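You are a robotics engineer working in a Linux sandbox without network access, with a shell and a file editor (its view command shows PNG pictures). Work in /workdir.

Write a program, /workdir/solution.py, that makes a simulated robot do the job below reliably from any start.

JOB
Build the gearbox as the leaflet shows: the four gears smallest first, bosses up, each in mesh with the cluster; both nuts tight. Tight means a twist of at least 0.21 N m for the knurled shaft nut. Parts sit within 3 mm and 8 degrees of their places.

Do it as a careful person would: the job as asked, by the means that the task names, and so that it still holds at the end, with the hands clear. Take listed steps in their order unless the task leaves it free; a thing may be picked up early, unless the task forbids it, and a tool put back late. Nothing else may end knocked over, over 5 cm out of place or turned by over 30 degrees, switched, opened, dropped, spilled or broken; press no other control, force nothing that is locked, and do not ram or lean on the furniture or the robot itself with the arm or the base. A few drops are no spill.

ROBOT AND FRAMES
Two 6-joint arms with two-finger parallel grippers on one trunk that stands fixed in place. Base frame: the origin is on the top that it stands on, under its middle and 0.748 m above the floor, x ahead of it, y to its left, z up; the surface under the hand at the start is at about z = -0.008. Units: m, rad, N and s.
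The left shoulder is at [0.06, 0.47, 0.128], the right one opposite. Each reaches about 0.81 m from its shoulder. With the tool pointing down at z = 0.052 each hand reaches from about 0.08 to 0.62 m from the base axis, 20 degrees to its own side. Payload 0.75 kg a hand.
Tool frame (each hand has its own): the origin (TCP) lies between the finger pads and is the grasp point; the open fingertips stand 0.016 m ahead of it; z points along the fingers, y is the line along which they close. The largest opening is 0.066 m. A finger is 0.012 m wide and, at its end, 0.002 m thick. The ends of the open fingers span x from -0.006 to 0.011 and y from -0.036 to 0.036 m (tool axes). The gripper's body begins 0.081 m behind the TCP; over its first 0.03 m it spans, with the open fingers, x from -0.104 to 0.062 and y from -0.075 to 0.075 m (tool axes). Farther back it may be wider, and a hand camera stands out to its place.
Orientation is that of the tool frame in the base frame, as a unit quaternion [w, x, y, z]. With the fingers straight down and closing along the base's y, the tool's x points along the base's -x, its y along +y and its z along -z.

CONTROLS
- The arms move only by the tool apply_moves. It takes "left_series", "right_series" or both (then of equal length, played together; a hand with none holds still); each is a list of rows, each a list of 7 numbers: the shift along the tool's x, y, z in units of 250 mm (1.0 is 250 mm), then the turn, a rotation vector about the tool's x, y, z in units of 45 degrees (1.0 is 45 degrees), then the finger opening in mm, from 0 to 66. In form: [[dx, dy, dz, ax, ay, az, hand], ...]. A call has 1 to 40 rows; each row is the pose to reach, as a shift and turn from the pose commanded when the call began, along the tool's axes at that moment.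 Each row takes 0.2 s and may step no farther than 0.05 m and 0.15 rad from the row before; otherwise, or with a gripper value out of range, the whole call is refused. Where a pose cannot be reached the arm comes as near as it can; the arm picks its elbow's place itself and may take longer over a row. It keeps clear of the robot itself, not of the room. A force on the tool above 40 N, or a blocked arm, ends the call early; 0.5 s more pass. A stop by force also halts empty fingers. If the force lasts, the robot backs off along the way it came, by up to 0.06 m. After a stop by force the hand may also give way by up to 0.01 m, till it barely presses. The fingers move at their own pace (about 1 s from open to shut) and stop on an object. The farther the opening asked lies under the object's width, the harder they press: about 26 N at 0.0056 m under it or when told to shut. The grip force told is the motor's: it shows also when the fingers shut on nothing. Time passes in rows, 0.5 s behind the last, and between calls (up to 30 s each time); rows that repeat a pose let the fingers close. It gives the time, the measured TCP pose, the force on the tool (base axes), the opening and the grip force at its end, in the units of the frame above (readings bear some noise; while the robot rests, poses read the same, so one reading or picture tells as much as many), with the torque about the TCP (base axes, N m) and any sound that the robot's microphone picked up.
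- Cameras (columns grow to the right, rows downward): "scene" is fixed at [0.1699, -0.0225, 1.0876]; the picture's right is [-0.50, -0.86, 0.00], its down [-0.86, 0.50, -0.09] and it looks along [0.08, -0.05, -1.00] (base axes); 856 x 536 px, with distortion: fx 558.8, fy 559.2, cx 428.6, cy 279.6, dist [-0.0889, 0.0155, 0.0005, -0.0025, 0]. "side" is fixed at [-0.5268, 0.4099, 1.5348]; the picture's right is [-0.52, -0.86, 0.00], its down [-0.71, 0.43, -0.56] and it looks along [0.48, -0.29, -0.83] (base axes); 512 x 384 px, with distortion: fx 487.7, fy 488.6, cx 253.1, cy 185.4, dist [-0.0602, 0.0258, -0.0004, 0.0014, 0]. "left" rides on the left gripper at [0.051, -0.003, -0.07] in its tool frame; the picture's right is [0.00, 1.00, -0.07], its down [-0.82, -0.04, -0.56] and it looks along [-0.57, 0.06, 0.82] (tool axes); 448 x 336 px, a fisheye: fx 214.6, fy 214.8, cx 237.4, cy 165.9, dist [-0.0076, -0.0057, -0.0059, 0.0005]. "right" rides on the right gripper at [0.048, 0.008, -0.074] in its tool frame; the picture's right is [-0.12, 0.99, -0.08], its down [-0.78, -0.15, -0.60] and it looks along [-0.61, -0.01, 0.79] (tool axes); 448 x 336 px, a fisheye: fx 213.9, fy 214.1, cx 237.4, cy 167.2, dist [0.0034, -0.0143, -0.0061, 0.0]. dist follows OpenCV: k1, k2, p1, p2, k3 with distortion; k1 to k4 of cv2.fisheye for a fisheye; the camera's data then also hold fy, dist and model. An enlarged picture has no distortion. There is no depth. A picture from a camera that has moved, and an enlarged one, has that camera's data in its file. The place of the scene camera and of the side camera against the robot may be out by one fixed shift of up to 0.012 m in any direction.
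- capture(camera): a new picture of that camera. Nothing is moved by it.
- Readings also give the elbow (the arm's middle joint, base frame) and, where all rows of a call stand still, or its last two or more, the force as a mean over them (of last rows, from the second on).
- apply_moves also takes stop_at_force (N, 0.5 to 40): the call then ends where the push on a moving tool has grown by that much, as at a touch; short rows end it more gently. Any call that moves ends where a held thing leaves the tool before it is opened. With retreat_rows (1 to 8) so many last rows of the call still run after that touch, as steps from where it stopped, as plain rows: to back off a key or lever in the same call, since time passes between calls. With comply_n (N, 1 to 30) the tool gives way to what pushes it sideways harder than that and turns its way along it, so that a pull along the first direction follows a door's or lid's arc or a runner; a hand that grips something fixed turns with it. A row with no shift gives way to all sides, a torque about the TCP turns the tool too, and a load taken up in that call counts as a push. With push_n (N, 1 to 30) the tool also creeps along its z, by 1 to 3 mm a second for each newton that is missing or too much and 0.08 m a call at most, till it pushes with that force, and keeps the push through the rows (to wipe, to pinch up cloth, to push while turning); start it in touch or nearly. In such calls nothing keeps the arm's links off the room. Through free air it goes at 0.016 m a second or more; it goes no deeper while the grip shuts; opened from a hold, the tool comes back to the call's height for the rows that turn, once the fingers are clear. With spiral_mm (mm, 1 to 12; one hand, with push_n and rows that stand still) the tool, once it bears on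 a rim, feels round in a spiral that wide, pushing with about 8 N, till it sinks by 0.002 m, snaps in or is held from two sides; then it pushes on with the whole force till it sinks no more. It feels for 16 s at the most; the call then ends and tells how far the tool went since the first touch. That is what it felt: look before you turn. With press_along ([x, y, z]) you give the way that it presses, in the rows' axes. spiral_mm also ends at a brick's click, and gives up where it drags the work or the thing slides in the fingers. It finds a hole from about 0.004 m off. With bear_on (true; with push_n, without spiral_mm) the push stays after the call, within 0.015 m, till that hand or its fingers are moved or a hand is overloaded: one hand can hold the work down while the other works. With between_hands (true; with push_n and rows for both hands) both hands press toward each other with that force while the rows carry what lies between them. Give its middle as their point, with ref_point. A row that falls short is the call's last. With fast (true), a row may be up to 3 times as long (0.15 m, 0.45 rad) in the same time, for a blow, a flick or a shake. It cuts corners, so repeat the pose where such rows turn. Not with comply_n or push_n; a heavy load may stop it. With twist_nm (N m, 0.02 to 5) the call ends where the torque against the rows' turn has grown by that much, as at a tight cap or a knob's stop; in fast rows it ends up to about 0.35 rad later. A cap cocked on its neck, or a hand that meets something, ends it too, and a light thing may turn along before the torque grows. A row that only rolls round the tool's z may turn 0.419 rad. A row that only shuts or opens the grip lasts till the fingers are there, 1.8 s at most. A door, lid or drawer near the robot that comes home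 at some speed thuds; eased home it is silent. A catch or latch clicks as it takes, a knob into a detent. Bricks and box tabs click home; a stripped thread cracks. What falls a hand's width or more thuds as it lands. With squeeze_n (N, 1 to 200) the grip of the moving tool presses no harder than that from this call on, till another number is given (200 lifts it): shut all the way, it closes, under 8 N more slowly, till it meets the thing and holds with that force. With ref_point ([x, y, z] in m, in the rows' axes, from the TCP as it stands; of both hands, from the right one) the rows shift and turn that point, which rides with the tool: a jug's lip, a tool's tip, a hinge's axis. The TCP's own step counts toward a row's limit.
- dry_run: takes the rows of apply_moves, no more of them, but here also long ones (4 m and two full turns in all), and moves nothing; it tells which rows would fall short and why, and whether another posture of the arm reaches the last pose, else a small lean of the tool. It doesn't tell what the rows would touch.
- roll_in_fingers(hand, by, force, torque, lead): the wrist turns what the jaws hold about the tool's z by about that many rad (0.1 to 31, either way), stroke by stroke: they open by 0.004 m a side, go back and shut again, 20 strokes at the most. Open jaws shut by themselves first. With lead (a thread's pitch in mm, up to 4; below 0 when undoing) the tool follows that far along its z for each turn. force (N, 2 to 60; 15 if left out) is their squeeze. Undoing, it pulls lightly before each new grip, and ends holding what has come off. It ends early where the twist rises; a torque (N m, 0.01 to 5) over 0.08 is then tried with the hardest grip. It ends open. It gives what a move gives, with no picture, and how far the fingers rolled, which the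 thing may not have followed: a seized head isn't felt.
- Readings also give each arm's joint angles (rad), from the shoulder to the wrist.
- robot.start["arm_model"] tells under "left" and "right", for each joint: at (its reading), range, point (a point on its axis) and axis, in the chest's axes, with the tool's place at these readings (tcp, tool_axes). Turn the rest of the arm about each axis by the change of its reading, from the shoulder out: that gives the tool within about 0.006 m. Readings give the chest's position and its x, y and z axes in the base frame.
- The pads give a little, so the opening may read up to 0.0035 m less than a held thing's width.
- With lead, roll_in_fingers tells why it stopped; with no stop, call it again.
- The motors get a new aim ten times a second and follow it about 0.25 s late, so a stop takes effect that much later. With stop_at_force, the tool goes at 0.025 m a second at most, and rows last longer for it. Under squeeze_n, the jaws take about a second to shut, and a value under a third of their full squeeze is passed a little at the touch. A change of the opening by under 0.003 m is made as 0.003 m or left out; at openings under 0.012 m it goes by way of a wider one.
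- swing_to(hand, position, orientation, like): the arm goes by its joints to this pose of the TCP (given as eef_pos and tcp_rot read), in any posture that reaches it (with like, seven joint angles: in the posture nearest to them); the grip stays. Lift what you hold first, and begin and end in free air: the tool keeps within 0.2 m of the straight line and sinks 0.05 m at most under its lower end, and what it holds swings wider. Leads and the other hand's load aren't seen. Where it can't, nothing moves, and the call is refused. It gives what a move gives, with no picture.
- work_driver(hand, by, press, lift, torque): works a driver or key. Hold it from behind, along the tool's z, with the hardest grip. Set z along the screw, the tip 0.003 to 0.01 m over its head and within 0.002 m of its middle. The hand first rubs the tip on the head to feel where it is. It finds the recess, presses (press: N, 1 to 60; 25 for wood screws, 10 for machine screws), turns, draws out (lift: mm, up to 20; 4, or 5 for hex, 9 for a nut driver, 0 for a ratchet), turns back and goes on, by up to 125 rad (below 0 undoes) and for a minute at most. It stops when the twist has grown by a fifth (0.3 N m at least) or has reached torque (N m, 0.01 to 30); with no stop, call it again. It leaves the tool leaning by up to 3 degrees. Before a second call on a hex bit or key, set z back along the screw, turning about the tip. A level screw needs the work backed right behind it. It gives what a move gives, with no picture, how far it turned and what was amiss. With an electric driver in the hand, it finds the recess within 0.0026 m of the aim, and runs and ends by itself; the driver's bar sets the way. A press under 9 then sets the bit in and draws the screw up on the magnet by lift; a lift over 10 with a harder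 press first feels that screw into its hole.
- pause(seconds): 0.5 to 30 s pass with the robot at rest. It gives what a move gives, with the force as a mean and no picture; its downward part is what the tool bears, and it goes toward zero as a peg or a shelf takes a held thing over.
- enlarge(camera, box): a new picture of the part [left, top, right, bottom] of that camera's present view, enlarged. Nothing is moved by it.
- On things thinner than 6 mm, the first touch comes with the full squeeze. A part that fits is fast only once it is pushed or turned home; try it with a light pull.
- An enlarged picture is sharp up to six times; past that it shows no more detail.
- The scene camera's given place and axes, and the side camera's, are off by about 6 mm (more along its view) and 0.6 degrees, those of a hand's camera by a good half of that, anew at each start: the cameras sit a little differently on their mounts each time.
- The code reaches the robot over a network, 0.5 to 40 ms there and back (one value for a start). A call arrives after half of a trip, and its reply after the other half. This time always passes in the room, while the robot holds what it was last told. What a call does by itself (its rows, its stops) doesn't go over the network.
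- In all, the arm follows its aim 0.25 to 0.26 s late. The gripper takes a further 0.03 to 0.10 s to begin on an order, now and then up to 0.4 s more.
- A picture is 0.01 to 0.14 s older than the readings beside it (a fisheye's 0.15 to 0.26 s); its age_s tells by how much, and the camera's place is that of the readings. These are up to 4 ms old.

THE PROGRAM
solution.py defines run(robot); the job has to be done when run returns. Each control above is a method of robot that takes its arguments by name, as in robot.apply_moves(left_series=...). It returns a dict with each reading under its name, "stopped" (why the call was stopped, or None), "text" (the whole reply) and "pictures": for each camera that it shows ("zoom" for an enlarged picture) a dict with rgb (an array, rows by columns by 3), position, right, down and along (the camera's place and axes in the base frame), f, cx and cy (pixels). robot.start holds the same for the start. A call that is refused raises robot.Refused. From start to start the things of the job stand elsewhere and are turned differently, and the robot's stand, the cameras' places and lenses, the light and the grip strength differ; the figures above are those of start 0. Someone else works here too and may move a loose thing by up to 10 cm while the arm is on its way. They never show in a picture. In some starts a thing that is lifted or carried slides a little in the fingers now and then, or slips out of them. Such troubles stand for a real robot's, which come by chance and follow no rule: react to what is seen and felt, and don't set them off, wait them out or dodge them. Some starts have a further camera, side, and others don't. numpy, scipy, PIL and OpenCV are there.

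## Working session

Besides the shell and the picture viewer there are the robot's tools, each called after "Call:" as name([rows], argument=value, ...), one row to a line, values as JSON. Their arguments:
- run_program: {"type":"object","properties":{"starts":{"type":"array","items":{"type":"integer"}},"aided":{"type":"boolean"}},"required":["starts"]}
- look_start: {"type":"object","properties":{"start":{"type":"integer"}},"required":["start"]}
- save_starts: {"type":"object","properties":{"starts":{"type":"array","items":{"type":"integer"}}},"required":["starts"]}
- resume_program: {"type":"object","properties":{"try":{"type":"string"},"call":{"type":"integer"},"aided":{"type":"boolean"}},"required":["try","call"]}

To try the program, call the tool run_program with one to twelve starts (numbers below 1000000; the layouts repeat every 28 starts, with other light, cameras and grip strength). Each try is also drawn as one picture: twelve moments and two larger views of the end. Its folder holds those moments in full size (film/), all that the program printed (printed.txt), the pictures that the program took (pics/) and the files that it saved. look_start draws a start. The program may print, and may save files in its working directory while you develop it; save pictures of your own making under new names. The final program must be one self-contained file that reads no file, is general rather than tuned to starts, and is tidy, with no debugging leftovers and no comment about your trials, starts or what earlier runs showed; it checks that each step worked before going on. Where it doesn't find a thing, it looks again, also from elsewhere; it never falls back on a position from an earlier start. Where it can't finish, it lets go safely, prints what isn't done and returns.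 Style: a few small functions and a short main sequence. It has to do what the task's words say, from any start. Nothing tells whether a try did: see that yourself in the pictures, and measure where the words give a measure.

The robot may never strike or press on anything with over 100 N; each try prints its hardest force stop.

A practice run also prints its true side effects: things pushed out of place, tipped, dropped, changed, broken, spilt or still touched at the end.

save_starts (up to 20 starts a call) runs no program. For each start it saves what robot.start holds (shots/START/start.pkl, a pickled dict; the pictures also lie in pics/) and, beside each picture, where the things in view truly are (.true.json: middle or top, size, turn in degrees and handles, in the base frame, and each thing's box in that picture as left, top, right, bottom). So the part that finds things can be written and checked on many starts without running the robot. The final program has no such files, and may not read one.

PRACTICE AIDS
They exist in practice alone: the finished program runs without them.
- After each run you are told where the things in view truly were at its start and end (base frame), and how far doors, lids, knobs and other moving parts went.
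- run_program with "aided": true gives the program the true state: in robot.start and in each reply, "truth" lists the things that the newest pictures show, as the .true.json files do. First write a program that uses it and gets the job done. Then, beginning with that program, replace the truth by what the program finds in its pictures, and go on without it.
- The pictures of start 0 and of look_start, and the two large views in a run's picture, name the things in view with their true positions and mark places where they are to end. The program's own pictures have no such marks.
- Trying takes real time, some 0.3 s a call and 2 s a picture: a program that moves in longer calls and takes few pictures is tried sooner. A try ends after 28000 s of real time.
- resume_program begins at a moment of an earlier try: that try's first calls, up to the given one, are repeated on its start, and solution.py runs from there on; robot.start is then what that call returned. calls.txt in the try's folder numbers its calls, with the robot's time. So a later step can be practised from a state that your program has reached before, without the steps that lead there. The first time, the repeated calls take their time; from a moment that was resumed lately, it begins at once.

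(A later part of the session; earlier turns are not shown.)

```bash
cd /workdir/runs; cut -c1-230 033_start79/log.txt | sed -n 1,140p
```

```text
[ 55] calibration [1.7 3.8 2.4 9.1 4.  2.1 1.2 1.  1.1 1.  1.1 0.8 0.7 2.1] [303, 305, 181, 205, 356, 230, 361, 606, 355, 353, 424, 637, 449, 483] -0.003152965522037461
[ 55] calibration [1.5 3.5 3.4 6.2 2.3 2.9 0.9 1.  1.  0.5 1.  0.9 1.  1.9] [355, 344, 158, 303, 391, 258, 407, 633, 362, 348, 452, 674, 468, 489] -0.0028498473591804033
[ 55] calibration [1.6 3.1 3.2 5.9 2.3 3.2 1.  0.9 1.  0.5 1.  0.9 1.  2.1] [361, 343, 162, 304, 403, 268, 410, 633, 357, 349, 452, 668, 465, 488] -0.0028217225186212185
[ 55] calibration [1.8 3.4 4.  3.6 2.5 2.7 1.1 1.  1.  0.5 1.1 0.9 1.1 1.7] [361, 338, 159, 315, 406, 261, 408, 627, 350, 353, 447, 675, 465, 488] -0.002760746895285365
[ 55] plate 0.5438981 [ 247.  -128.3   -2.8] 93.85632900713281 0.000980574027079708
[ 64] shafts [35.  9.] 0.986 0.977 [ 247.  -127.5   -2. ] [-0.   0.2  0.7 -0.  -0.  -0.6]
[ 64] spot bridge 0.83 [  64.  -109.    -2.8]
[ 64] spot largest gear 0.68 [  99.  -311.    -2.8]
[ 64] spot large gear 0.56 [434.  177.   -2.8]
[ 64] spot gear cluster 0.68 [255.   54.   -2.8]
[ 64] spot small gear 0.78 [ 269.  -375.    -2.8]
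[ 64] spot smallest gear 0.77 [ 371.  -530.    -2.8]
[ 64] spot black shim 0.85 [211.  167.   31.4]
[ 64] spot bronze washer 1.07 [209.  216.   31.4]
[ 64] spot spacer collar 0.86 [147.  148.   -2.8]
[ 64] spot first nut 0.79 [ 331.  -123.    -2.8]
[ 64] spot second nut 0.76 [ 479.  -382.    -2.8]
[ 64] ===== survey 154.2
[ 64] room bronze washer 1 1 left [  0.  -74.6]
[ 64] room spacer collar 2 0 left [   0.  -134.9]
[ 64] room gear cluster 0 0 left [  0.  -64.9]
[ 64] room smallest gear 0 0 right [  0.  -10.9]
[ 68] room small gear 0 0 right [ 0.  24.5]
[ 68] room large gear 10 10 left [ 30.  -38.1]
[204] room largest gear 5 5 right [-10.   76.2]
[204] room black shim 1 1 left [  0.  -78.5]
[294] room bridge 6 6 left [ 10.  290.1]
[294] room first nut 13 26 right [ 20. 172.]
[294] room second nut 0 0 right [ 0.  11.9]
[294] ===== bronze washer 154.2
[294] plan bronze washer 22 (8 14) left [ 20.    0.  -74.6 -72. ] None
[298]   inspect 0.74 [ 0.1 -1.9] 
[298]   rivals ['18:0.31', '14:0.82']
[300]    descend 0 [ 0.  -0.6 -2.2]
[301]   at grip [-0.   1.1  0.5]
[306]   held 0.60 w -1.4 [-1.2  0.4  1.5] 
[308]   plate [-0.4 -0.2  1.6] 
[309]    descend 0 [1.6 0.7 1.8]
[311]    descend 1 [-0.7  2.2  4.9]
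[313]    descend 2 [-0.3 -0.2  2.8]
[315]    descend 3 [-0.4  0.8 -3.9]
[317]    descend 4 [-0.7  0.8 -7.4]
[317] SETBACK the hand does not get there [array([ 245.3, -100. ,  155.9])]
[320]    descend 0 [-0.1  0.  -0.4]
[323] plan bronze washer 21 (7 14) left [ 20.    0.  -73.4 -72. ] None
[326]   inspect 0.76 [ 1.1 -0.1] 
[326]   rivals ['14:0.80', '18:0.32']
[328]    descend 0 [-0.5 -0.3 -0.5]
[329]    .. apply_moves {'stopped': 'stopped in row 4 (left hand): the force on the tool passed its limit at 49 N (the readings are from after the stop); the commanded pose is now the measured one'}
[329]   at grip [ 0.3  0.3 -6.5]
[334]   held 0.56 w -1.4 [-0.2  0.4 -9.4] 
[336]   plate [ 0.  -0.5  1.7] 
[337]    descend 0 [-1.7  1.1 -6.5]
[337] SETBACK the hand does not get there [array([246.2, -99.1, 164.7])]
[340]    descend 0 [-2.3 -0.6  0.5]
[343] plan bronze washer 21 (7 14) left [ 20.    0.  -73.4 -72. ] None
[346]   inspect 0.04 [-13.8  -6.3] 
[346] SETBACK it is not where it was seen [array([132.3, 229. ,  55.1])]
[356]   candidate 0.79 [ 59.  235.   -2.8]
[366]   examine 0.73 [ 59.8 234.6  -1.8] [ 1.8 -4. ] ['', '', '']
[366]   rivals ['14:0.73', '18:0.30']
[366] plan bronze washer 22 (9 14) left [  20.    0. -135.  -72.] None
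[369]   inspect 0.71 [-0.9  0.1] 
[369]   rivals ['14:0.70', '18:0.32']
[371]    descend 0 [1.2 1.6 0.4]
[373]    descend 1 [-1.   0.5  0.3]
[374]    .. apply_moves {'stopped': 'stopped in row 4 (left hand): the force on the tool passed its limit at 48 N (the readings are from after the stop); the commanded pose is now the measured one'}
[374]   at grip [ 0.  -0.  -6.8]
[379]   held 0.56 w -1.7 [ 3.7  0.7 -7.6] 
[381]   plate [-0.3  0.1  1.9] 
[382]    descend 0 [ 1.6  1.1 -4. ]
[384]    descend 1 [-2.6 -0.3  2.9]
[386]    descend 2 [-0.4  0.7 -0.2]
[387]   sink 100 [ -0.1  -0.5 104.1] 
[388]   sink 86 [-0.2 -0.4 92.3] 
[389]    .. apply_moves {'stopped': 'stopped in row 3 (left hand): the held thing left the tool; the commanded pose is now the measured one'}
[389] SETBACK stopped in row 3 (left hand): the held thing left the tool; the comman [array([242.7, -94.1, 127.6])]
[391]    .. apply_moves {'stopped': 'stopped in row 4 (left hand): the force on the tool passed its limit at 45 N (the readings are from after the stop); the commanded pose is now the measured one'}
[391] SETBACK stopped in row 4 (left hand): the force on the tool passed its limit a [array([242.7, -94.3, 127.9])]
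[393]    .. apply_moves {'stopped': 'stopped in row 3 (left hand): the force on the tool passed its limit at 40 N (the readings are from after the stop); the commanded pose is now the measured one'}
[393] SETBACK stopped in row 3 (left hand): the force on the tool passed its limit a [array([242.7, -94.5, 128.2])]
[395]    .. apply_moves {'stopped': 'stopped in row 3 (left hand): the force on the tool passed its limit at 51 N (the readings are from after the stop); the commanded pose is now the measured one'}
[395] SETBACK stopped in row 3 (left hand): the force on the tool passed its limit a [array([242.7, -94.6, 128.2])]
[397]    .. apply_moves {'stopped': 'stopped in row 3 (left hand): the force on the tool passed its limit at 50 N (the readings are from after the stop); the commanded pose is now the measured one'}
[397] SETBACK stopped in row 3 (left hand): the force on the tool passed its limit a [array([242.7, -94.6, 128.2])]
[399]    .. apply_moves {'stopped': 'stopped in row 3 (left hand): the force on the tool passed its limit at 57 N (the readings are from after the stop); the commanded pose is now the measured one'}
[399] SETBACK stopped in row 3 (left hand): the force on the tool passed its limit a [array([242.5, -93.1, 129.6])]
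[401]    .. apply_moves {'stopped': 'stopped in row 4 (left hand): the force on the tool passed its limit at 48 N (the readings are from after the stop); the commanded pose is now the measured one'}
[401] SETBACK stopped in row 4 (left hand): the force on the tool passed its limit a [array([242.5, -93.1, 129.7])]
[403]    .. apply_moves {'stopped': 'stopped in row 4 (left hand): the force on the tool passed its limit at 56 N (the readings are from after the stop); the commanded pose is now the measured one'}
[403] SETBACK stopped in row 4 (left hand): the force on the tool passed its limit a [array([241.8, -91.2, 132.2])]
[405]    .. apply_moves {'stopped': 'stopped in row 4 (left hand): the force on the tool passed its limit at 58 N (the readings are from after the stop); the commanded pose is now the measured one'}
[405] SETBACK stopped in row 4 (left hand): the force on the tool passed its limit a [array([241.4, -90.1, 148.1])]
[409] END ['bronze washer', 'spacer collar', 'gear cluster', 'smallest gear', 'small gear', 'large gear', 'largest gear', 'black shim', 'bridge', 'first nut', 'second nut'] 370.0 459 MB
```

View /workdir/runs/033_start79/film.png

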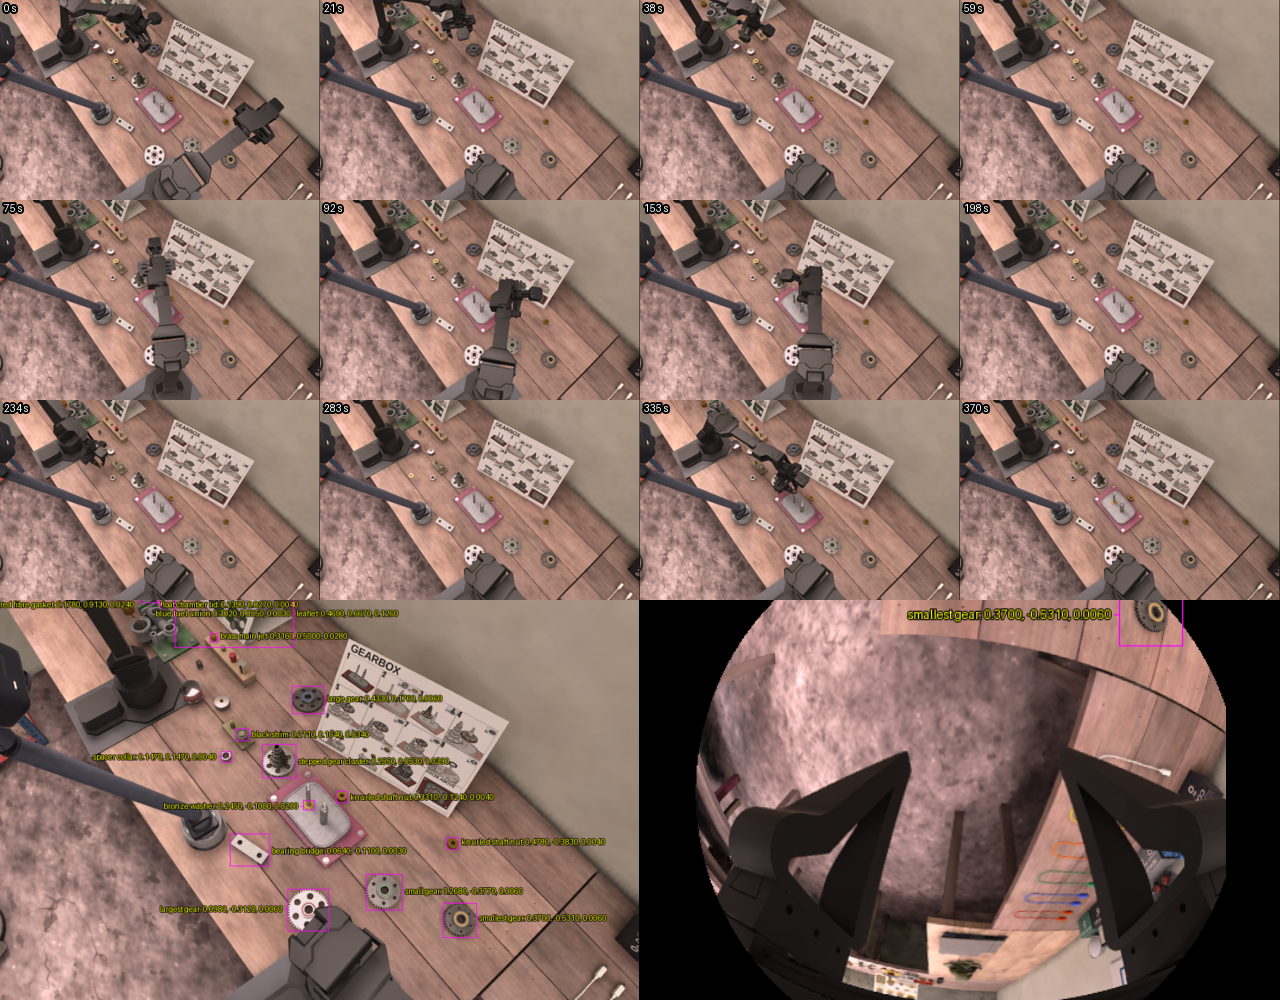

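```bash
cd /workdir/dev && cat q1.py; python q1.py 033_start79 left 296 342 | cut -c1-220
```

```text
from lib import *
def armfor(d,side):
    R=Replay('/workdir/runs/'+d); S=unpickle(f'/workdir/runs/{d}/state.pkl'); a=Arm(R,side,None); a.flaws=S[0][5][side=='right']['flaws']; return R,a
if __name__=='__main__':
  np.set_printoptions(precision=1)
  d,side,i0,i1=sys.argv[1:5]; R,a=armfor(d,side)
  for i in range(int(i0),int(i1)):
    n,nm,kw,r=R.L[i][:4]
    if nm=='apply_moves' and side+'_series' in kw:
        a.note(r); print(n,a.pose[:3,3]*1e3,np.round(a.joints*1e3).astype(int),len(kw[side+'_series']),r[side+'_force'],r['clock'],f's{a.stretch(a.pose):.3f} w{a.width*1e3:.1f}',[k for k in kw if 'series' not in k],r['text'][:int(sys.argv[5])] if len(sys.argv)>5 and ('reach' in r['text'] or r['stopped']) else '')
296 [211.5 217.3  88.3] [ 940 -290 2408  218  689 -480] 35 [1.3, -1.9, 7.5] 205.4 s0.449 w66.0 [] 
299 [211.6 217.6  87.5] [ 940 -287 2408  215  689 -468] 2 [-0.3, 2.2, 4.2] 207.9 s0.449 w41.1 ['squeeze_n'] 
300 [209.  215.   59.3] [ 955 -217 2457  241  572 -494] 5 [2.8, -0.5, 7.1] 209.4 s0.427 w41.1 [] 
301 [209.  213.3  42. ] [ 959 -164 2479  266  498 -522] 4 [2.4, -1.0, 7.5] 210.8 s0.417 w41.1 [] 
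302 [208.9 213.4  41.7] [ 959 -163 2479  265  498 -518] 2 [1.6, 2.7, 6.2] 211.9 s0.417 w26.0 ['squeeze_n'] 
303 [209.2 213.5  86.4] [ 960 -279 2405  206  680 -442] 5 [2.3, 0.3, -10.0] 213.4 s0.451 w26.0 [] 
304 [244.  -97.1 161.7] [1245  642  869   38 1274   -7] 16 [1.7, -5.2, 6.8] 217.2 s0.944 w26.0 [] 
309 [ 243.  -100.   146.6] [1250  661  884   31 1249   -2] 3 [-2.3, 10.7, 0.2] 220.8 s0.942 w26.0 [] 
310 [242.1 -98.3 162.1] [1250  639  876   33 1264    5] 2 [2.9, -11.1, -2.1] 221.7 s0.943 w26.0 [] 
311 [ 245.4 -101.5  143.6] [1246  671  876   33 1246    0] 3 [-2.6, 5.1, 2.3] 222.9 s0.943 w26.0 [] 
312 [244.8 -98.4 160.6] [1246  646  867   33 1268    0] 2 [0.1, 2.3, -9.1] 223.8 s0.945 w26.0 [] 
313 [245.  -99.1 145.6] [1247  657  896   30 1238   10] 3 [2.7, -4.4, 6.4] 224.9 s0.940 w26.0 [] 
314 [244.3 -99.  153.7] [1247  656  870   33 1265   -2] 2 [-4.1, 13.3, -8.5] 225.9 s0.944 w26.0 [] 
315 [ 245.  -100.   152.4] [1247  652  884   31 1245   -3] 2 [11.1, -28.0, 4.4] 226.8 s0.942 w26.0 [] 
316 [244.2 -99.3 156.5] [1246  652  870   35 1263   -3] 2 [-5.2, 13.4, -8.0] 227.7 s0.944 w26.0 [] 
317 [ 245.3 -100.   155.9] [1246  652  872   31 1255    3] 2 [2.5, -6.2, 6.9] 228.7 s0.944 w26.0 [] 
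318 [ 245.3 -100.   155.9] [1246  652  872   31 1255    3] 2 [2.5, -6.5, 7.1] 229.6 s0.944 w26.0 ['squeeze_n'] 
319 [131.5 229.2  54.6] [1271 -366 2605   35  556    3] 19 [1.7, -0.4, 7.4] 234.1 s0.359 w26.0 [] 
320 [132.  229.3  28.5] [1273 -283 2657   23  409   14] 4 [1.1, -0.8, 7.3] 235.4 s0.335 w26.0 [] 
321 [132.2 227.1  15.8] [1272 -230 2678   30  322    3] 5 [-1.0, 5.3, 23.3] 236.9 s0.325 w26.0 [] 
322 [132.7 227.1  15.9] [1269 -230 2678   33  322    2] 2 [0.4, 0.7, 0.3] 238.9 s0.325 w38.0 ['squeeze_n'] 
323 [132.9 227.7  59.6] [1266 -389 2610   37  544   -3] 4 [-0.1, 0.0, -10.8] 240.2 s0.357 w38.0 [] 
324 [131.5 228.6  54.3] [1265 -368 2611   51  541  -30] 14 [-0.3, -1.9, 7.9] 243.7 s0.357 w66.0 [] 
327 [131.4 228.7  53.9] [1265 -366 2611   51  541  -30] 2 [0.1, -0.9, 7.1] 246.2 s0.357 w41.1 ['squeeze_n'] 
328 [133.4 229.4  24.4] [1268 -265 2660   19  391   16] 4 [0.5, -1.8, 8.7] 247.5 s0.333 w41.1 [] 
329 [132.7 228.9  15.8] [1270 -231 2674   21  339    3] 4 [-0.2, 2.0, 4.8] 248.8 s0.327 w40.6 [] 
330 [132.8 228.9  15.8] [1272 -231 2674   14  339   23] 2 [1.8, 1.1, 1.0] 249.9 s0.327 w26.0 ['squeeze_n'] 
331 [133.7 227.7  63.9] [1271 -398 2598   19  570   16] 5 [0.6, 0.0, -10.4] 251.4 s0.362 w26.0 [] 
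332 [245.8 -99.1 161.4] [1242  661  836   40 1293   -9] 17 [-6.8, 17.2, -4.2] 255.6 s0.950 w26.0 [] 
337 [246.2 -99.1 164.7] [1245  652  844   31 1284    2] 2 [10.5, -28.1, 6.8] 259.0 s0.948 w26.0 [] 
338 [246.2 -99.1 164.7] [1245  652  844   31 1284    2] 2 [10.2, -29.7, 6.2] 259.9 s0.948 w26.0 ['squeeze_n'] 
339 [126.2 229.5  55.8] [1290 -380 2612   37  555   12] 18 [0.1, -1.5, 7.2] 264.2 s0.356 w26.0 [] 
340 [134.1 230.   27.6] [1264 -280 2660   23  401    5] 4 [1.1, -1.6, 7.5] 265.6 s0.333 w26.0 [] 
341 [133.3 228.1  15.9] [1265 -230 2673   35  336   -2] 5 [2.0, 2.2, 16.6] 267.1 s0.327 w26.0 [] 
```

```bash
cd /workdir/runs && cut -c1-170 033_start55/log.txt | sed -n '4,6p;29,90p'
```

```text
[ 55] calibration [1.4 2.4 0.4 1.5 1.  1.5 0.8 2.4 2.9 1.4 2.  1.5 0.7 3.6] [689, 609, 452, 680, 583, 509, 625, 859, 569, 606, 649, 836, 410, 421] -0.0020237136635521975
[ 55] plate 0.5146038 [ 248.1 -118.6   -2. ] 84.04357730622887 0.000986738632402255
[ 64] shafts [32.  8.] 0.939 0.940 [ 248.6 -117.8   -1.8] [ -0.2  -0.3   0.2  -0.   -0.  -23.3]
[316] room second nut 9 10 right [-10.  169.9]
[316] ===== bronze washer 153.7
[316] plan bronze washer 23 (10 12) left [ 20.    0.  -78.3 -71.1] None
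[320]   inspect 0.62 [0.1 0.2] 
[320]   rivals ['18:0.24', '14:0.67']
[322]    descend 0 [-1.1  0.6 -1.8]
[323]   at grip [ 0.  -0.5 -0.1]
[328]   held 0.59 w -1.5 [1.3 1.  0.7] 
[330]   plate [ 1.5 -0.   0.6] 
[331]    descend 0 [ 0.5  0.3 -1.2]
[332]   sink 97 [ -1.   -2.2 105.9] caught
[333]    .. apply_moves {'stopped': 'stopped in row 4 (left hand): the held thing left the tool; the commanded pose is now the measured one'}
[333] SETBACK stopped in row 4 (left hand): the held thing left the tool; the comman [array([252.6, -89.9, 127.1])]
[335]    .. apply_moves {'stopped': 'stopped in row 4 (left hand): the force on the tool passed its limit at 45 N (the readings are from after the stop); the commanded po
[335] SETBACK stopped in row 4 (left hand): the force on the tool passed its limit a [array([252.6, -87.5, 133. ])]
[337]    .. apply_moves {'stopped': 'stopped in row 3 (left hand): the force on the tool passed its limit at 40 N (the readings are from after the stop); the commanded po
[337] SETBACK stopped in row 3 (left hand): the force on the tool passed its limit a [array([252.9, -88.1, 133.4])]
[339]    .. apply_moves {'stopped': 'stopped in row 4 (left hand): the force on the tool passed its limit at 56 N (the readings are from after the stop); the commanded po
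[339] SETBACK stopped in row 4 (left hand): the force on the tool passed its limit a [array([252.7, -87.4, 134.2])]
[341]    .. apply_moves {'stopped': 'stopped in row 3 (left hand): the force on the tool passed its limit at 49 N (the readings are from after the stop); the commanded po
[341] SETBACK stopped in row 3 (left hand): the force on the tool passed its limit a [array([252.7, -87.5, 134.3])]
[343]    .. apply_moves {'stopped': 'stopped in row 3 (left hand): the force on the tool passed its limit at 59 N (the readings are from after the stop); the commanded po
[343] SETBACK stopped in row 3 (left hand): the force on the tool passed its limit a [array([252.4, -87.2, 135.1])]
[345]    .. apply_moves {'stopped': 'stopped in row 4 (left hand): the force on the tool passed its limit at 50 N (the readings are from after the stop); the commanded po
[345] SETBACK stopped in row 4 (left hand): the force on the tool passed its limit a [array([252.4, -87.1, 135.2])]
[347]    .. apply_moves {'stopped': 'stopped in row 3 (left hand): the force on the tool passed its limit at 56 N (the readings are from after the stop); the commanded po
[347] SETBACK stopped in row 3 (left hand): the force on the tool passed its limit a [array([252.4, -87. , 135.3])]
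[349]    .. apply_moves {'stopped': 'stopped in row 3 (left hand): the force on the tool passed its limit at 50 N (the readings are from after the stop); the commanded po
[349] SETBACK stopped in row 3 (left hand): the force on the tool passed its limit a [array([252.4, -87. , 135.4])]
[351]    .. apply_moves {'stopped': 'stopped in row 3 (left hand): the force on the tool passed its limit at 58 N (the readings are from after the stop); the commanded po
[351] SETBACK stopped in row 3 (left hand): the force on the tool passed its limit a [array([252.3, -86.3, 135.7])]
[353]    .. apply_moves {'stopped': 'stopped in row 4 (left hand): the force on the tool passed its limit at 58 N (the readings are from after the stop); the commanded po
[353] SETBACK stopped in row 4 (left hand): the force on the tool passed its limit a [array([252. , -86. , 136.2])]
[355]    .. apply_moves {'stopped': 'stopped in row 4 (left hand): the force on the tool passed its limit at 59 N (the readings are from after the stop); the commanded po
[355] SETBACK stopped in row 4 (left hand): the force on the tool passed its limit a [array([251.8, -85.3, 136.9])]
[357]    .. apply_moves {'stopped': 'stopped in row 3 (left hand): the force on the tool passed its limit at 40 N (the readings are from after the stop); the commanded po
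[357] SETBACK stopped in row 3 (left hand): the force on the tool passed its limit a [array([251.8, -85.3, 136.9])]
[359]    .. apply_moves {'stopped': 'stopped in row 3 (left hand): the force on the tool passed its limit at 50 N (the readings are from after the stop); the commanded po
[359] SETBACK stopped in row 3 (left hand): the force on the tool passed its limit a [array([251.8, -85.3, 136.9])]
[361]    .. apply_moves {'stopped': 'stopped in row 3 (left hand): the force on the tool passed its limit at 40 N (the readings are from after the stop); the commanded po
[361] SETBACK stopped in row 3 (left hand): the force on the tool passed its limit a [array([251.8, -85.2, 136.9])]
[363]    .. apply_moves {'stopped': 'stopped in row 3 (left hand): the force on the tool passed its limit at 55 N (the readings are from after the stop); the commanded po
[363] SETBACK stopped in row 3 (left hand): the force on the tool passed its limit a [array([251.8, -85.3, 137.1])]
[365]    .. apply_moves {'stopped': 'stopped in row 3 (left hand): the force on the tool passed its limit at 40 N (the readings are from after the stop); the commanded po
[365] SETBACK stopped in row 3 (left hand): the force on the tool passed its limit a [array([251.8, -85.2, 137.1])]
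[367]    .. apply_moves {'stopped': 'stopped in row 3 (left hand): the force on the tool passed its limit at 40 N (the readings are from after the stop); the commanded po
[367] SETBACK stopped in row 3 (left hand): the force on the tool passed its limit a [array([251.8, -85.2, 137.1])]
[369]    .. apply_moves {'stopped': 'stopped in row 3 (left hand): the force on the tool passed its limit at 53 N (the readings are from after the stop); the commanded po
[369] SETBACK stopped in row 3 (left hand): the force on the tool passed its limit a [array([251.8, -85.2, 137.1])]
[371]    .. apply_moves {'stopped': 'stopped in row 4 (left hand): the force on the tool passed its limit at 49 N (the readings are from after the stop); the commanded po
[371] SETBACK stopped in row 4 (left hand): the force on the tool passed its limit a [array([251.8, -85.2, 137.1])]
[373]    .. apply_moves {'stopped': 'stopped in row 4 (left hand): the force on the tool passed its limit at 49 N (the readings are from after the stop); the commanded po
[373] SETBACK stopped in row 4 (left hand): the force on the tool passed its limit a [array([251.8, -85.2, 137.1])]
[375]    .. apply_moves {'stopped': 'stopped in row 3 (left hand): the force on the tool passed its limit at 50 N (the readings are from after the stop); the commanded po
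[375] SETBACK stopped in row 3 (left hand): the force on the tool passed its limit a [array([251.8, -85.2, 137.1])]
[377]    .. apply_moves {'stopped': 'stopped in row 4 (left hand): the force on the tool passed its limit at 57 N (the readings are from after the stop); the commanded po
[377] SETBACK stopped in row 4 (left hand): the force on the tool passed its limit a [array([251.7, -85. , 137.2])]
[379]    .. apply_moves {'stopped': 'stopped in row 3 (left hand): the force on the tool passed its limit at 51 N (the readings are from after the stop); the commanded po
[379] SETBACK stopped in row 3 (left hand): the force on the tool passed its limit a [array([251.7, -85. , 137.3])]
[381]    .. apply_moves {'stopped': 'stopped in row 4 (left hand): the force on the tool passed its limit at 49 N (the readings are from after the stop); the commanded po
[381] SETBACK stopped in row 4 (left hand): the force on the tool passed its limit a [array([251.7, -85. , 137.2])]
[382]    .. apply_moves {'stopped': 'stopped in row 4 (left hand): the force on the tool passed its limit at 50 N (the readings are from after the stop); the commanded po
```

```bash
cd /workdir/dev && python q1.py 033_start55 left 322 345 | cut -c1-220; python q1.py 033_start79 left 380 409 | cut -c1-220; cd ../runs;  cut -c1-170 033_start32/log.txt | sed -n '4,6p;29,120p'
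```

```text
322 [280.1 223.9  58.1] [ 705  -68 2307  344  664 -888] 4 [0.6, -1.8, 7.3] 205.4 s0.490 w40.0 [] 
323 [279.  225.   42.3] [ 705  -33 2335  375  605 -925] 4 [1.4, -0.5, 7.0] 206.8 s0.478 w40.0 [] 
324 [278.9 224.8  41.5] [ 702  -30 2335  387  605 -939] 2 [-1.0, 0.6, 3.7] 207.9 s0.478 w24.8 ['squeeze_n'] 
325 [278.3 224.9  88. ] [ 702 -138 2264  311  772 -833] 5 [2.2, -0.2, -9.7] 209.4 s0.509 w24.8 [] 
326 [252.5 -90.1 157.2] [1230  635  904   -7 1271    7] 16 [10.3, -26.7, 4.7] 213.2 s0.937 w24.8 [] 
331 [252.1 -88.9 145.1] [1230  619  974   -7 1207   17] 3 [9.9, -26.0, 3.5] 216.6 s0.924 w24.8 [] 
332 [251.6 -90.6 136. ] [1230  618 1009   -2 1162   16] 5 [2.2, -7.9, 15.0] 218.2 s0.917 w24.8 [] 
333 [252.6 -89.9 127.1] [1230  623 1030   -7 1140   12] 5 [-1.7, 3.0, -1.7] 219.8 s0.913 w10.4 [] 
334 [252.6 -89.9 127.1] [1230  623 1030   -7 1140   10] 2 [-1.9, 4.1, -1.7] 220.7 s0.913 w10.4 ['squeeze_n'] 
335 [252.6 -87.5 133. ] [1230  632  988  -12 1199   16] 18 [4.5, -10.3, 12.9] 221.9 s0.921 w8.8 [] 
336 [252.5 -87.5 133. ] [1230  630  993  -12 1194   16] 2 [5.5, -11.1, 12.2] 222.8 s0.920 w8.8 ['squeeze_n'] 
337 [252.9 -88.1 133.4] [1229  677  897   -7 1291   16] 17 [3.1, -10.2, 7.3] 224.1 s0.938 w8.8 [] 
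338 [252.9 -88.1 133.4] [1229  677  897   -7 1291   16] 2 [3.0, -10.6, 6.9] 225.0 s0.938 w8.8 ['squeeze_n'] 
339 [252.7 -87.4 134.2] [1229  675  898   -7 1294   16] 17 [6.7, -19.1, 11.5] 226.3 s0.938 w8.8 [] 
340 [252.7 -87.4 134.2] [1229  675  899   -7 1294   16] 2 [6.7, -16.7, 9.6] 227.2 s0.938 w8.8 ['squeeze_n'] 
341 [252.7 -87.5 134.3] [1229  684  880   -7 1312   16] 17 [6.9, -20.5, 9.8] 228.4 s0.941 w8.8 [] 
342 [252.7 -87.5 134.3] [1229  683  883   -7 1309   16] 2 [7.3, -19.7, 9.6] 229.4 s0.940 w8.8 ['squeeze_n'] 
343 [252.4 -87.2 135.1] [1228  689  867   -5 1327   14] 17 [6.3, -18.4, 11.2] 230.6 s0.943 w8.8 [] 
344 [252.4 -87.1 135.1] [1228  688  871   -5 1323   14] 2 [5.7, -16.5, 11.4] 231.5 s0.942 w8.8 ['squeeze_n'] 
382 [241.4 -95.3 162.3] [1249  626  897   35 1258    5] 2 [9.1, -28.7, 5.4] 333.0 s0.939 w25.7 [] 
383 [243.  -93.6 167.3] [1247  627  877   30 1282    3] 2 [-9.4, 25.1, -7.7] 333.9 s0.943 w25.7 [] 
384 [245.6 -94.  155.4] [1243  629  913   31 1244   -3] 2 [0.4, -6.3, 6.7] 334.9 s0.937 w25.7 [] 
385 [244.3 -93.  162.7] [1243  630  885   37 1277   -3] 2 [-6.8, 24.2, -8.2] 335.8 s0.942 w25.7 [] 
386 [243.4 -95.  158.6] [1246  631  899   33 1256   10] 2 [8.2, -21.3, 6.6] 336.7 s0.939 w25.7 [] 
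387 [242.9 -94.8 144.4] [1247  629  950   33 1207    2] 5 [9.9, -27.4, 4.6] 338.2 s0.930 w25.7 [] 
388 [242.7 -94.5 132.5] [1247  620 1008   33 1148   -2] 5 [6.3, -19.5, 5.2] 339.8 s0.919 w26.0 [] 
389 [242.7 -94.1 127.6] [1247  619 1026   33 1130   -2] 4 [3.8, -9.6, 6.7] 341.1 s0.915 w10.4 [] 
390 [242.7 -94.1 127.6] [1247  619 1026   33 1130   -2] 2 [3.4, -9.3, 5.1] 342.0 s0.915 w10.4 ['squeeze_n'] 
391 [242.7 -94.3 127.9] [1247  645  972   33 1188   -3] 20 [5.7, -18.1, 9.4] 343.3 s0.926 w10.7 [] 
392 [242.7 -94.3 127.9] [1247  642  978   33 1181   -3] 2 [6.6, -19.7, 10.3] 344.2 s0.925 w10.4 ['squeeze_n'] 
393 [242.7 -94.5 128.2] [1247  675  911   33 1250   -5] 19 [6.7, -19.7, 9.4] 345.5 s0.937 w10.4 [] 
394 [242.7 -94.6 128.2] [1247  673  915   33 1247   -5] 2 [6.8, -20.3, 11.0] 346.4 s0.936 w10.4 ['squeeze_n'] 
395 [242.7 -94.6 128.2] [1248  673  915   31 1247   -5] 20 [4.8, -12.8, 8.9] 347.7 s0.936 w10.4 [] 
396 [242.7 -94.6 128.2] [1248  673  915   31 1247   -5] 2 [4.8, -14.5, 7.9] 348.6 s0.936 w10.4 ['squeeze_n'] 
397 [242.7 -94.6 128.2] [1248  673  915   31 1247   -5] 20 [5.3, -12.2, 9.7] 349.9 s0.936 w10.4 [] 
398 [242.7 -94.6 128.2] [1248  673  915   31 1247   -5] 2 [5.0, -14.1, 9.1] 350.8 s0.936 w10.4 ['squeeze_n'] 
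399 [242.5 -93.1 129.6] [1247  675  905   31 1265   -5] 20 [6.3, -16.4, 11.4] 352.0 s0.938 w10.4 [] 
400 [242.5 -93.1 129.6] [1247  674  907   31 1262   -5] 2 [5.5, -16.1, 11.9] 352.9 s0.938 w10.4 ['squeeze_n'] 
401 [242.5 -93.1 129.7] [1249  676  903   26 1266   -3] 20 [6.5, -18.3, 9.7] 354.3 s0.939 w10.4 [] 
402 [242.5 -93.1 129.7] [1249  676  903   26 1266   -3] 2 [6.7, -19.1, 10.1] 355.2 s0.939 w10.4 ['squeeze_n'] 
403 [241.8 -91.2 132.2] [1251  676  894   19 1286    0] 20 [4.7, -12.2, 11.4] 356.5 s0.940 w9.1 [] 
404 [241.8 -91.1 132.2] [1251  672  900   21 1281   -2] 2 [-3.2, 7.8, 4.1] 357.4 s0.939 w9.1 ['squeeze_n'] 
405 [241.4 -90.1 148.1] [1250  655  881   23 1303   -5] 20 [1.9, -5.5, 18.3] 358.8 s0.942 w0.0 [] 
406 [241.4 -90.1 148.1] [1250  655  881   23 1303   -5] 2 [3.2, -11.2, 18.3] 359.7 s0.942 w0.0 ['squeeze_n'] 
407 [242.3 -90.6 148.3] [1250  655  881   21 1299   -5] 2 [5.7, -15.1, 6.1] 361.9 s0.942 w32.0 ['squeeze_n'] 
408 [241.8 -90.4 163.5] [1250  654  833   23 1344   -5] 2 [-8.5, 26.2, -9.2] 362.8 s0.950 w32.0 [] 
[ 55] calibration [3.3 3.2 2.1 1.6 1.5 4.  1.2 3.8 2.1 2.2 0.9 1.4 1.7 5.9] [550, 519, 428, 565, 731, 486, 561, 515, 368, 242, 431, 661, 401, 413] -0.013565894873843954
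[ 55] plate 0.68355477 [243.2   8.8 -13.6] 88.19198390378484 0.0009633422296570337
[ 64] shafts [28. 14.] 0.969 0.965 [244.3  10.1 -13.9] [ 0.4 -0.5 -0.3 -0.  -0.   0.3]
[272] room second nut 4 14 right [ 0. -1.]
[272] ===== bronze washer 157.1
[279] plan bronze washer 15 (8 7) left [ 10.    0.  -92.4 -66.8] None
[282]   inspect 0.71 [ 0.8 -2.5] 
[282]   rivals ['18:0.31', '14:0.71']
[284]    descend 0 [-1.4  0.5 -1. ]
[285]   at grip [ 1.4 -0.2  0.9]
[290]   held 0.57 w -3.2 [0.9 1.  1.8] 
[292]   plate [-0.3  0.  -0.5] 
[293]    descend 0 [ 0.7 -0.6 -1.2]
[295]    descend 1 [-0.4 -0.5 -0.5]
[296]   sink 99 [ -0.   -2.  101.7] 
[297]   sink 84 [ 0.5 -2.1 89.3] 
[298]   sink 71 [ 0.7 -1.1 74.8] 
[299]   sink 57 [ 0.9 -1.  61.3] 
[300]   sink 43 [ 0.8 -1.1 46.1] 
[301]   sink 28 [ 0.7 -1.  32.3] 
[306]   plate [-0.1 -0.3 -0.3] 
[308]   seat 0.50 [1.  0.4 1.1] 
[308] ===== spacer collar 226.3
[308] plan spacer collar 19 (5 15) left [ 10.    0.  -94.8  35.5] None
[311]   inspect 0.83 [ 1.6 -0.8] 
[311]   rivals ['13.5:0.86', '50:0.50', '43:0.50', '51:0.04', '39:0.50', '13.8:0.53', '47:0.50']
[313]    descend 0 [-1.4  1.3  3.1]
[315]    descend 1 [-0.4 -1.4 -1.4]
[316]    descend 0 [ 0.4 -0.2 -1.8]
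[316]   at grip [ 0.4 -0.2 -1.8]
[321]   held 0.54 w -1.3 [-0.9  1.1 -0.8] 
[323]   plate [-0.6  0.1 -1.1] 
[324]    descend 0 [-0.3 -0.4  1. ]
[325]   sink 98 [ 0.8 -0.9 99.2] 
[326]   sink 81 [ 1.2 -1.8 87. ] 
[327]   sink 69 [ 0.8 -1.8 85.7] caught
[328]   hop [-0.8 -1.3 85.7]
[329]   sink 68 [-0.5 -1.8 84.9] caught
[330]   hop [-0.4 -1.6 85. ]
[331]   sink 67 [-0.3 -1.7 84.8] caught
[332]   hop [-1.6 -0.5 84.4]
[333]   sink 66 [-2.3 -0.3 77.7] caught
[334]   hop [-1.3 -1.2 76.7]
[335]   sink 59 [-1.2 -1.1 70. ] caught
[336]   hop [-1.3 -0.7 69.9]
[337]   sink 52 [-1.4 -0.5 67.4] caught
[338]   hop [-1.6 -0.4 67.5]
[339]   sink 49 [-1.2 -0.6 67. ] caught
[340]   hop [-1.5 -0.3 67.4]
[341]   sink 49 [-1.2 -0.6 67. ] caught
[342]   hop [-1.4 -0.2 67.4]
[343]   sink 49 [-1.1 -0.6 66.9] caught
[344]   hop [-1.3 -0.3 67.4]
[345]   sink 49 [-1.  -0.5 66.9] caught
[346]   hop [-1.3 -0.2 67.3]
[347]   sink 49 [-1.  -0.5 66.9] caught
[348]   hop [-1.3 -0.3 67.3]
[349]   sink 49 [-0.9 -0.6 66.9] caught
[350]   hop [-1.1 -0.3 67.3]
[351]   sink 49 [-0.8 -0.5 66.9] caught
[352]   hop [-1.  -0.  67.3]
[353]   sink 49 [-0.9 -0.4 66.9] caught
[354]   hop [-1.1 -0.1 67.4]
[354] SETBACK it catches on its shaft [array([244.7, -19.2,  92.7])]
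[360]   plate [-1.   0.6 -0.3] 
[362]   seat 0.20 [ 0.8 -1.9 80.4] 
[362] SETBACK it is not on its shaft [array([202.1, -24.4, 164.4])]
[372]   newcomer 0.35 [273.  -29.  -13.6]
[381]   fallen 0.28 75 [286.  -23.6  -3.9] ['', '', '']
[381]   newcomer 0.26 [243.  355.  -13.6]
[391]   fallen 0.36 75 [225.7 357.4 -13.6] ['', '', '']
[391]   newcomer 0.14 [657.  136.  -13.6]
[391]   candidate 0.39 [294.  -98.  -13.6]
[401]   examine 0.41 [ 292.4 -100.4  -14.2] [11.5  7.8] ['', '', '']
[401]   candidate 0.37 [183.  -94.  -13.6]
[410]   examine 0.39 [184.9 -96.6 -14. ] [0.6 3.8] ['', '', '']
[410]   candidate 0.35 [291.  104.   20.2]
[421]   examine 0.37 [298.7 113.  -13.1] [ 17.  -15.1] ['', '', '']
[439]   candidate 0.38 [391.  534.  -13.6]
[448]   examine 0.42 [369.3 527.2  26.4] [5.  8.6] ['', '', '']
[448]   candidate 0.32 [246.  -23.  -13.6]
[458]   examine 0.26 [239.8 -20.6  -4.6] [11.2 -1.4] ['', '', '']
[458]   candidate 0.32 [ 225.  -113.     5.7]
[467]   examine 0.43 [ 229.  -129.   -12.5] [-1.7 -3.5] ['', '', '']
[485]   candidate 0.43 [192.  108.  -13.6]
[495]   examine 0.40 [190.2 113.5 -12.8] [ 10.7 -12. ] ['', '', '']
[495]   candidate 0.33 [525.   16.    5.7]
[504]   examine 0.12 [536.1  27.2 -13.4] [16.9 15.9] ['', '', '']
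[504]   candidate 0.29 [284.   71.  -13.6]
[513]   examine 0.17 [244.    4.9  77.6] [-22.3   4.3] ['', '', '']
[513] SETBACK it is nowhere to be seen [array([231.1,  26.2, 171.3])]
[523]   newcomer 0.37 [273.  -29.  -13.6]
[532]   fallen 0.29 75 [286.1 -22.9  -3.9] ['', '', '']
[532]   newcomer 0.26 [243.  355.  -13.6]
[542]   fallen 0.38 90 [227.  366.6 -13.6] ['', '', '']
```

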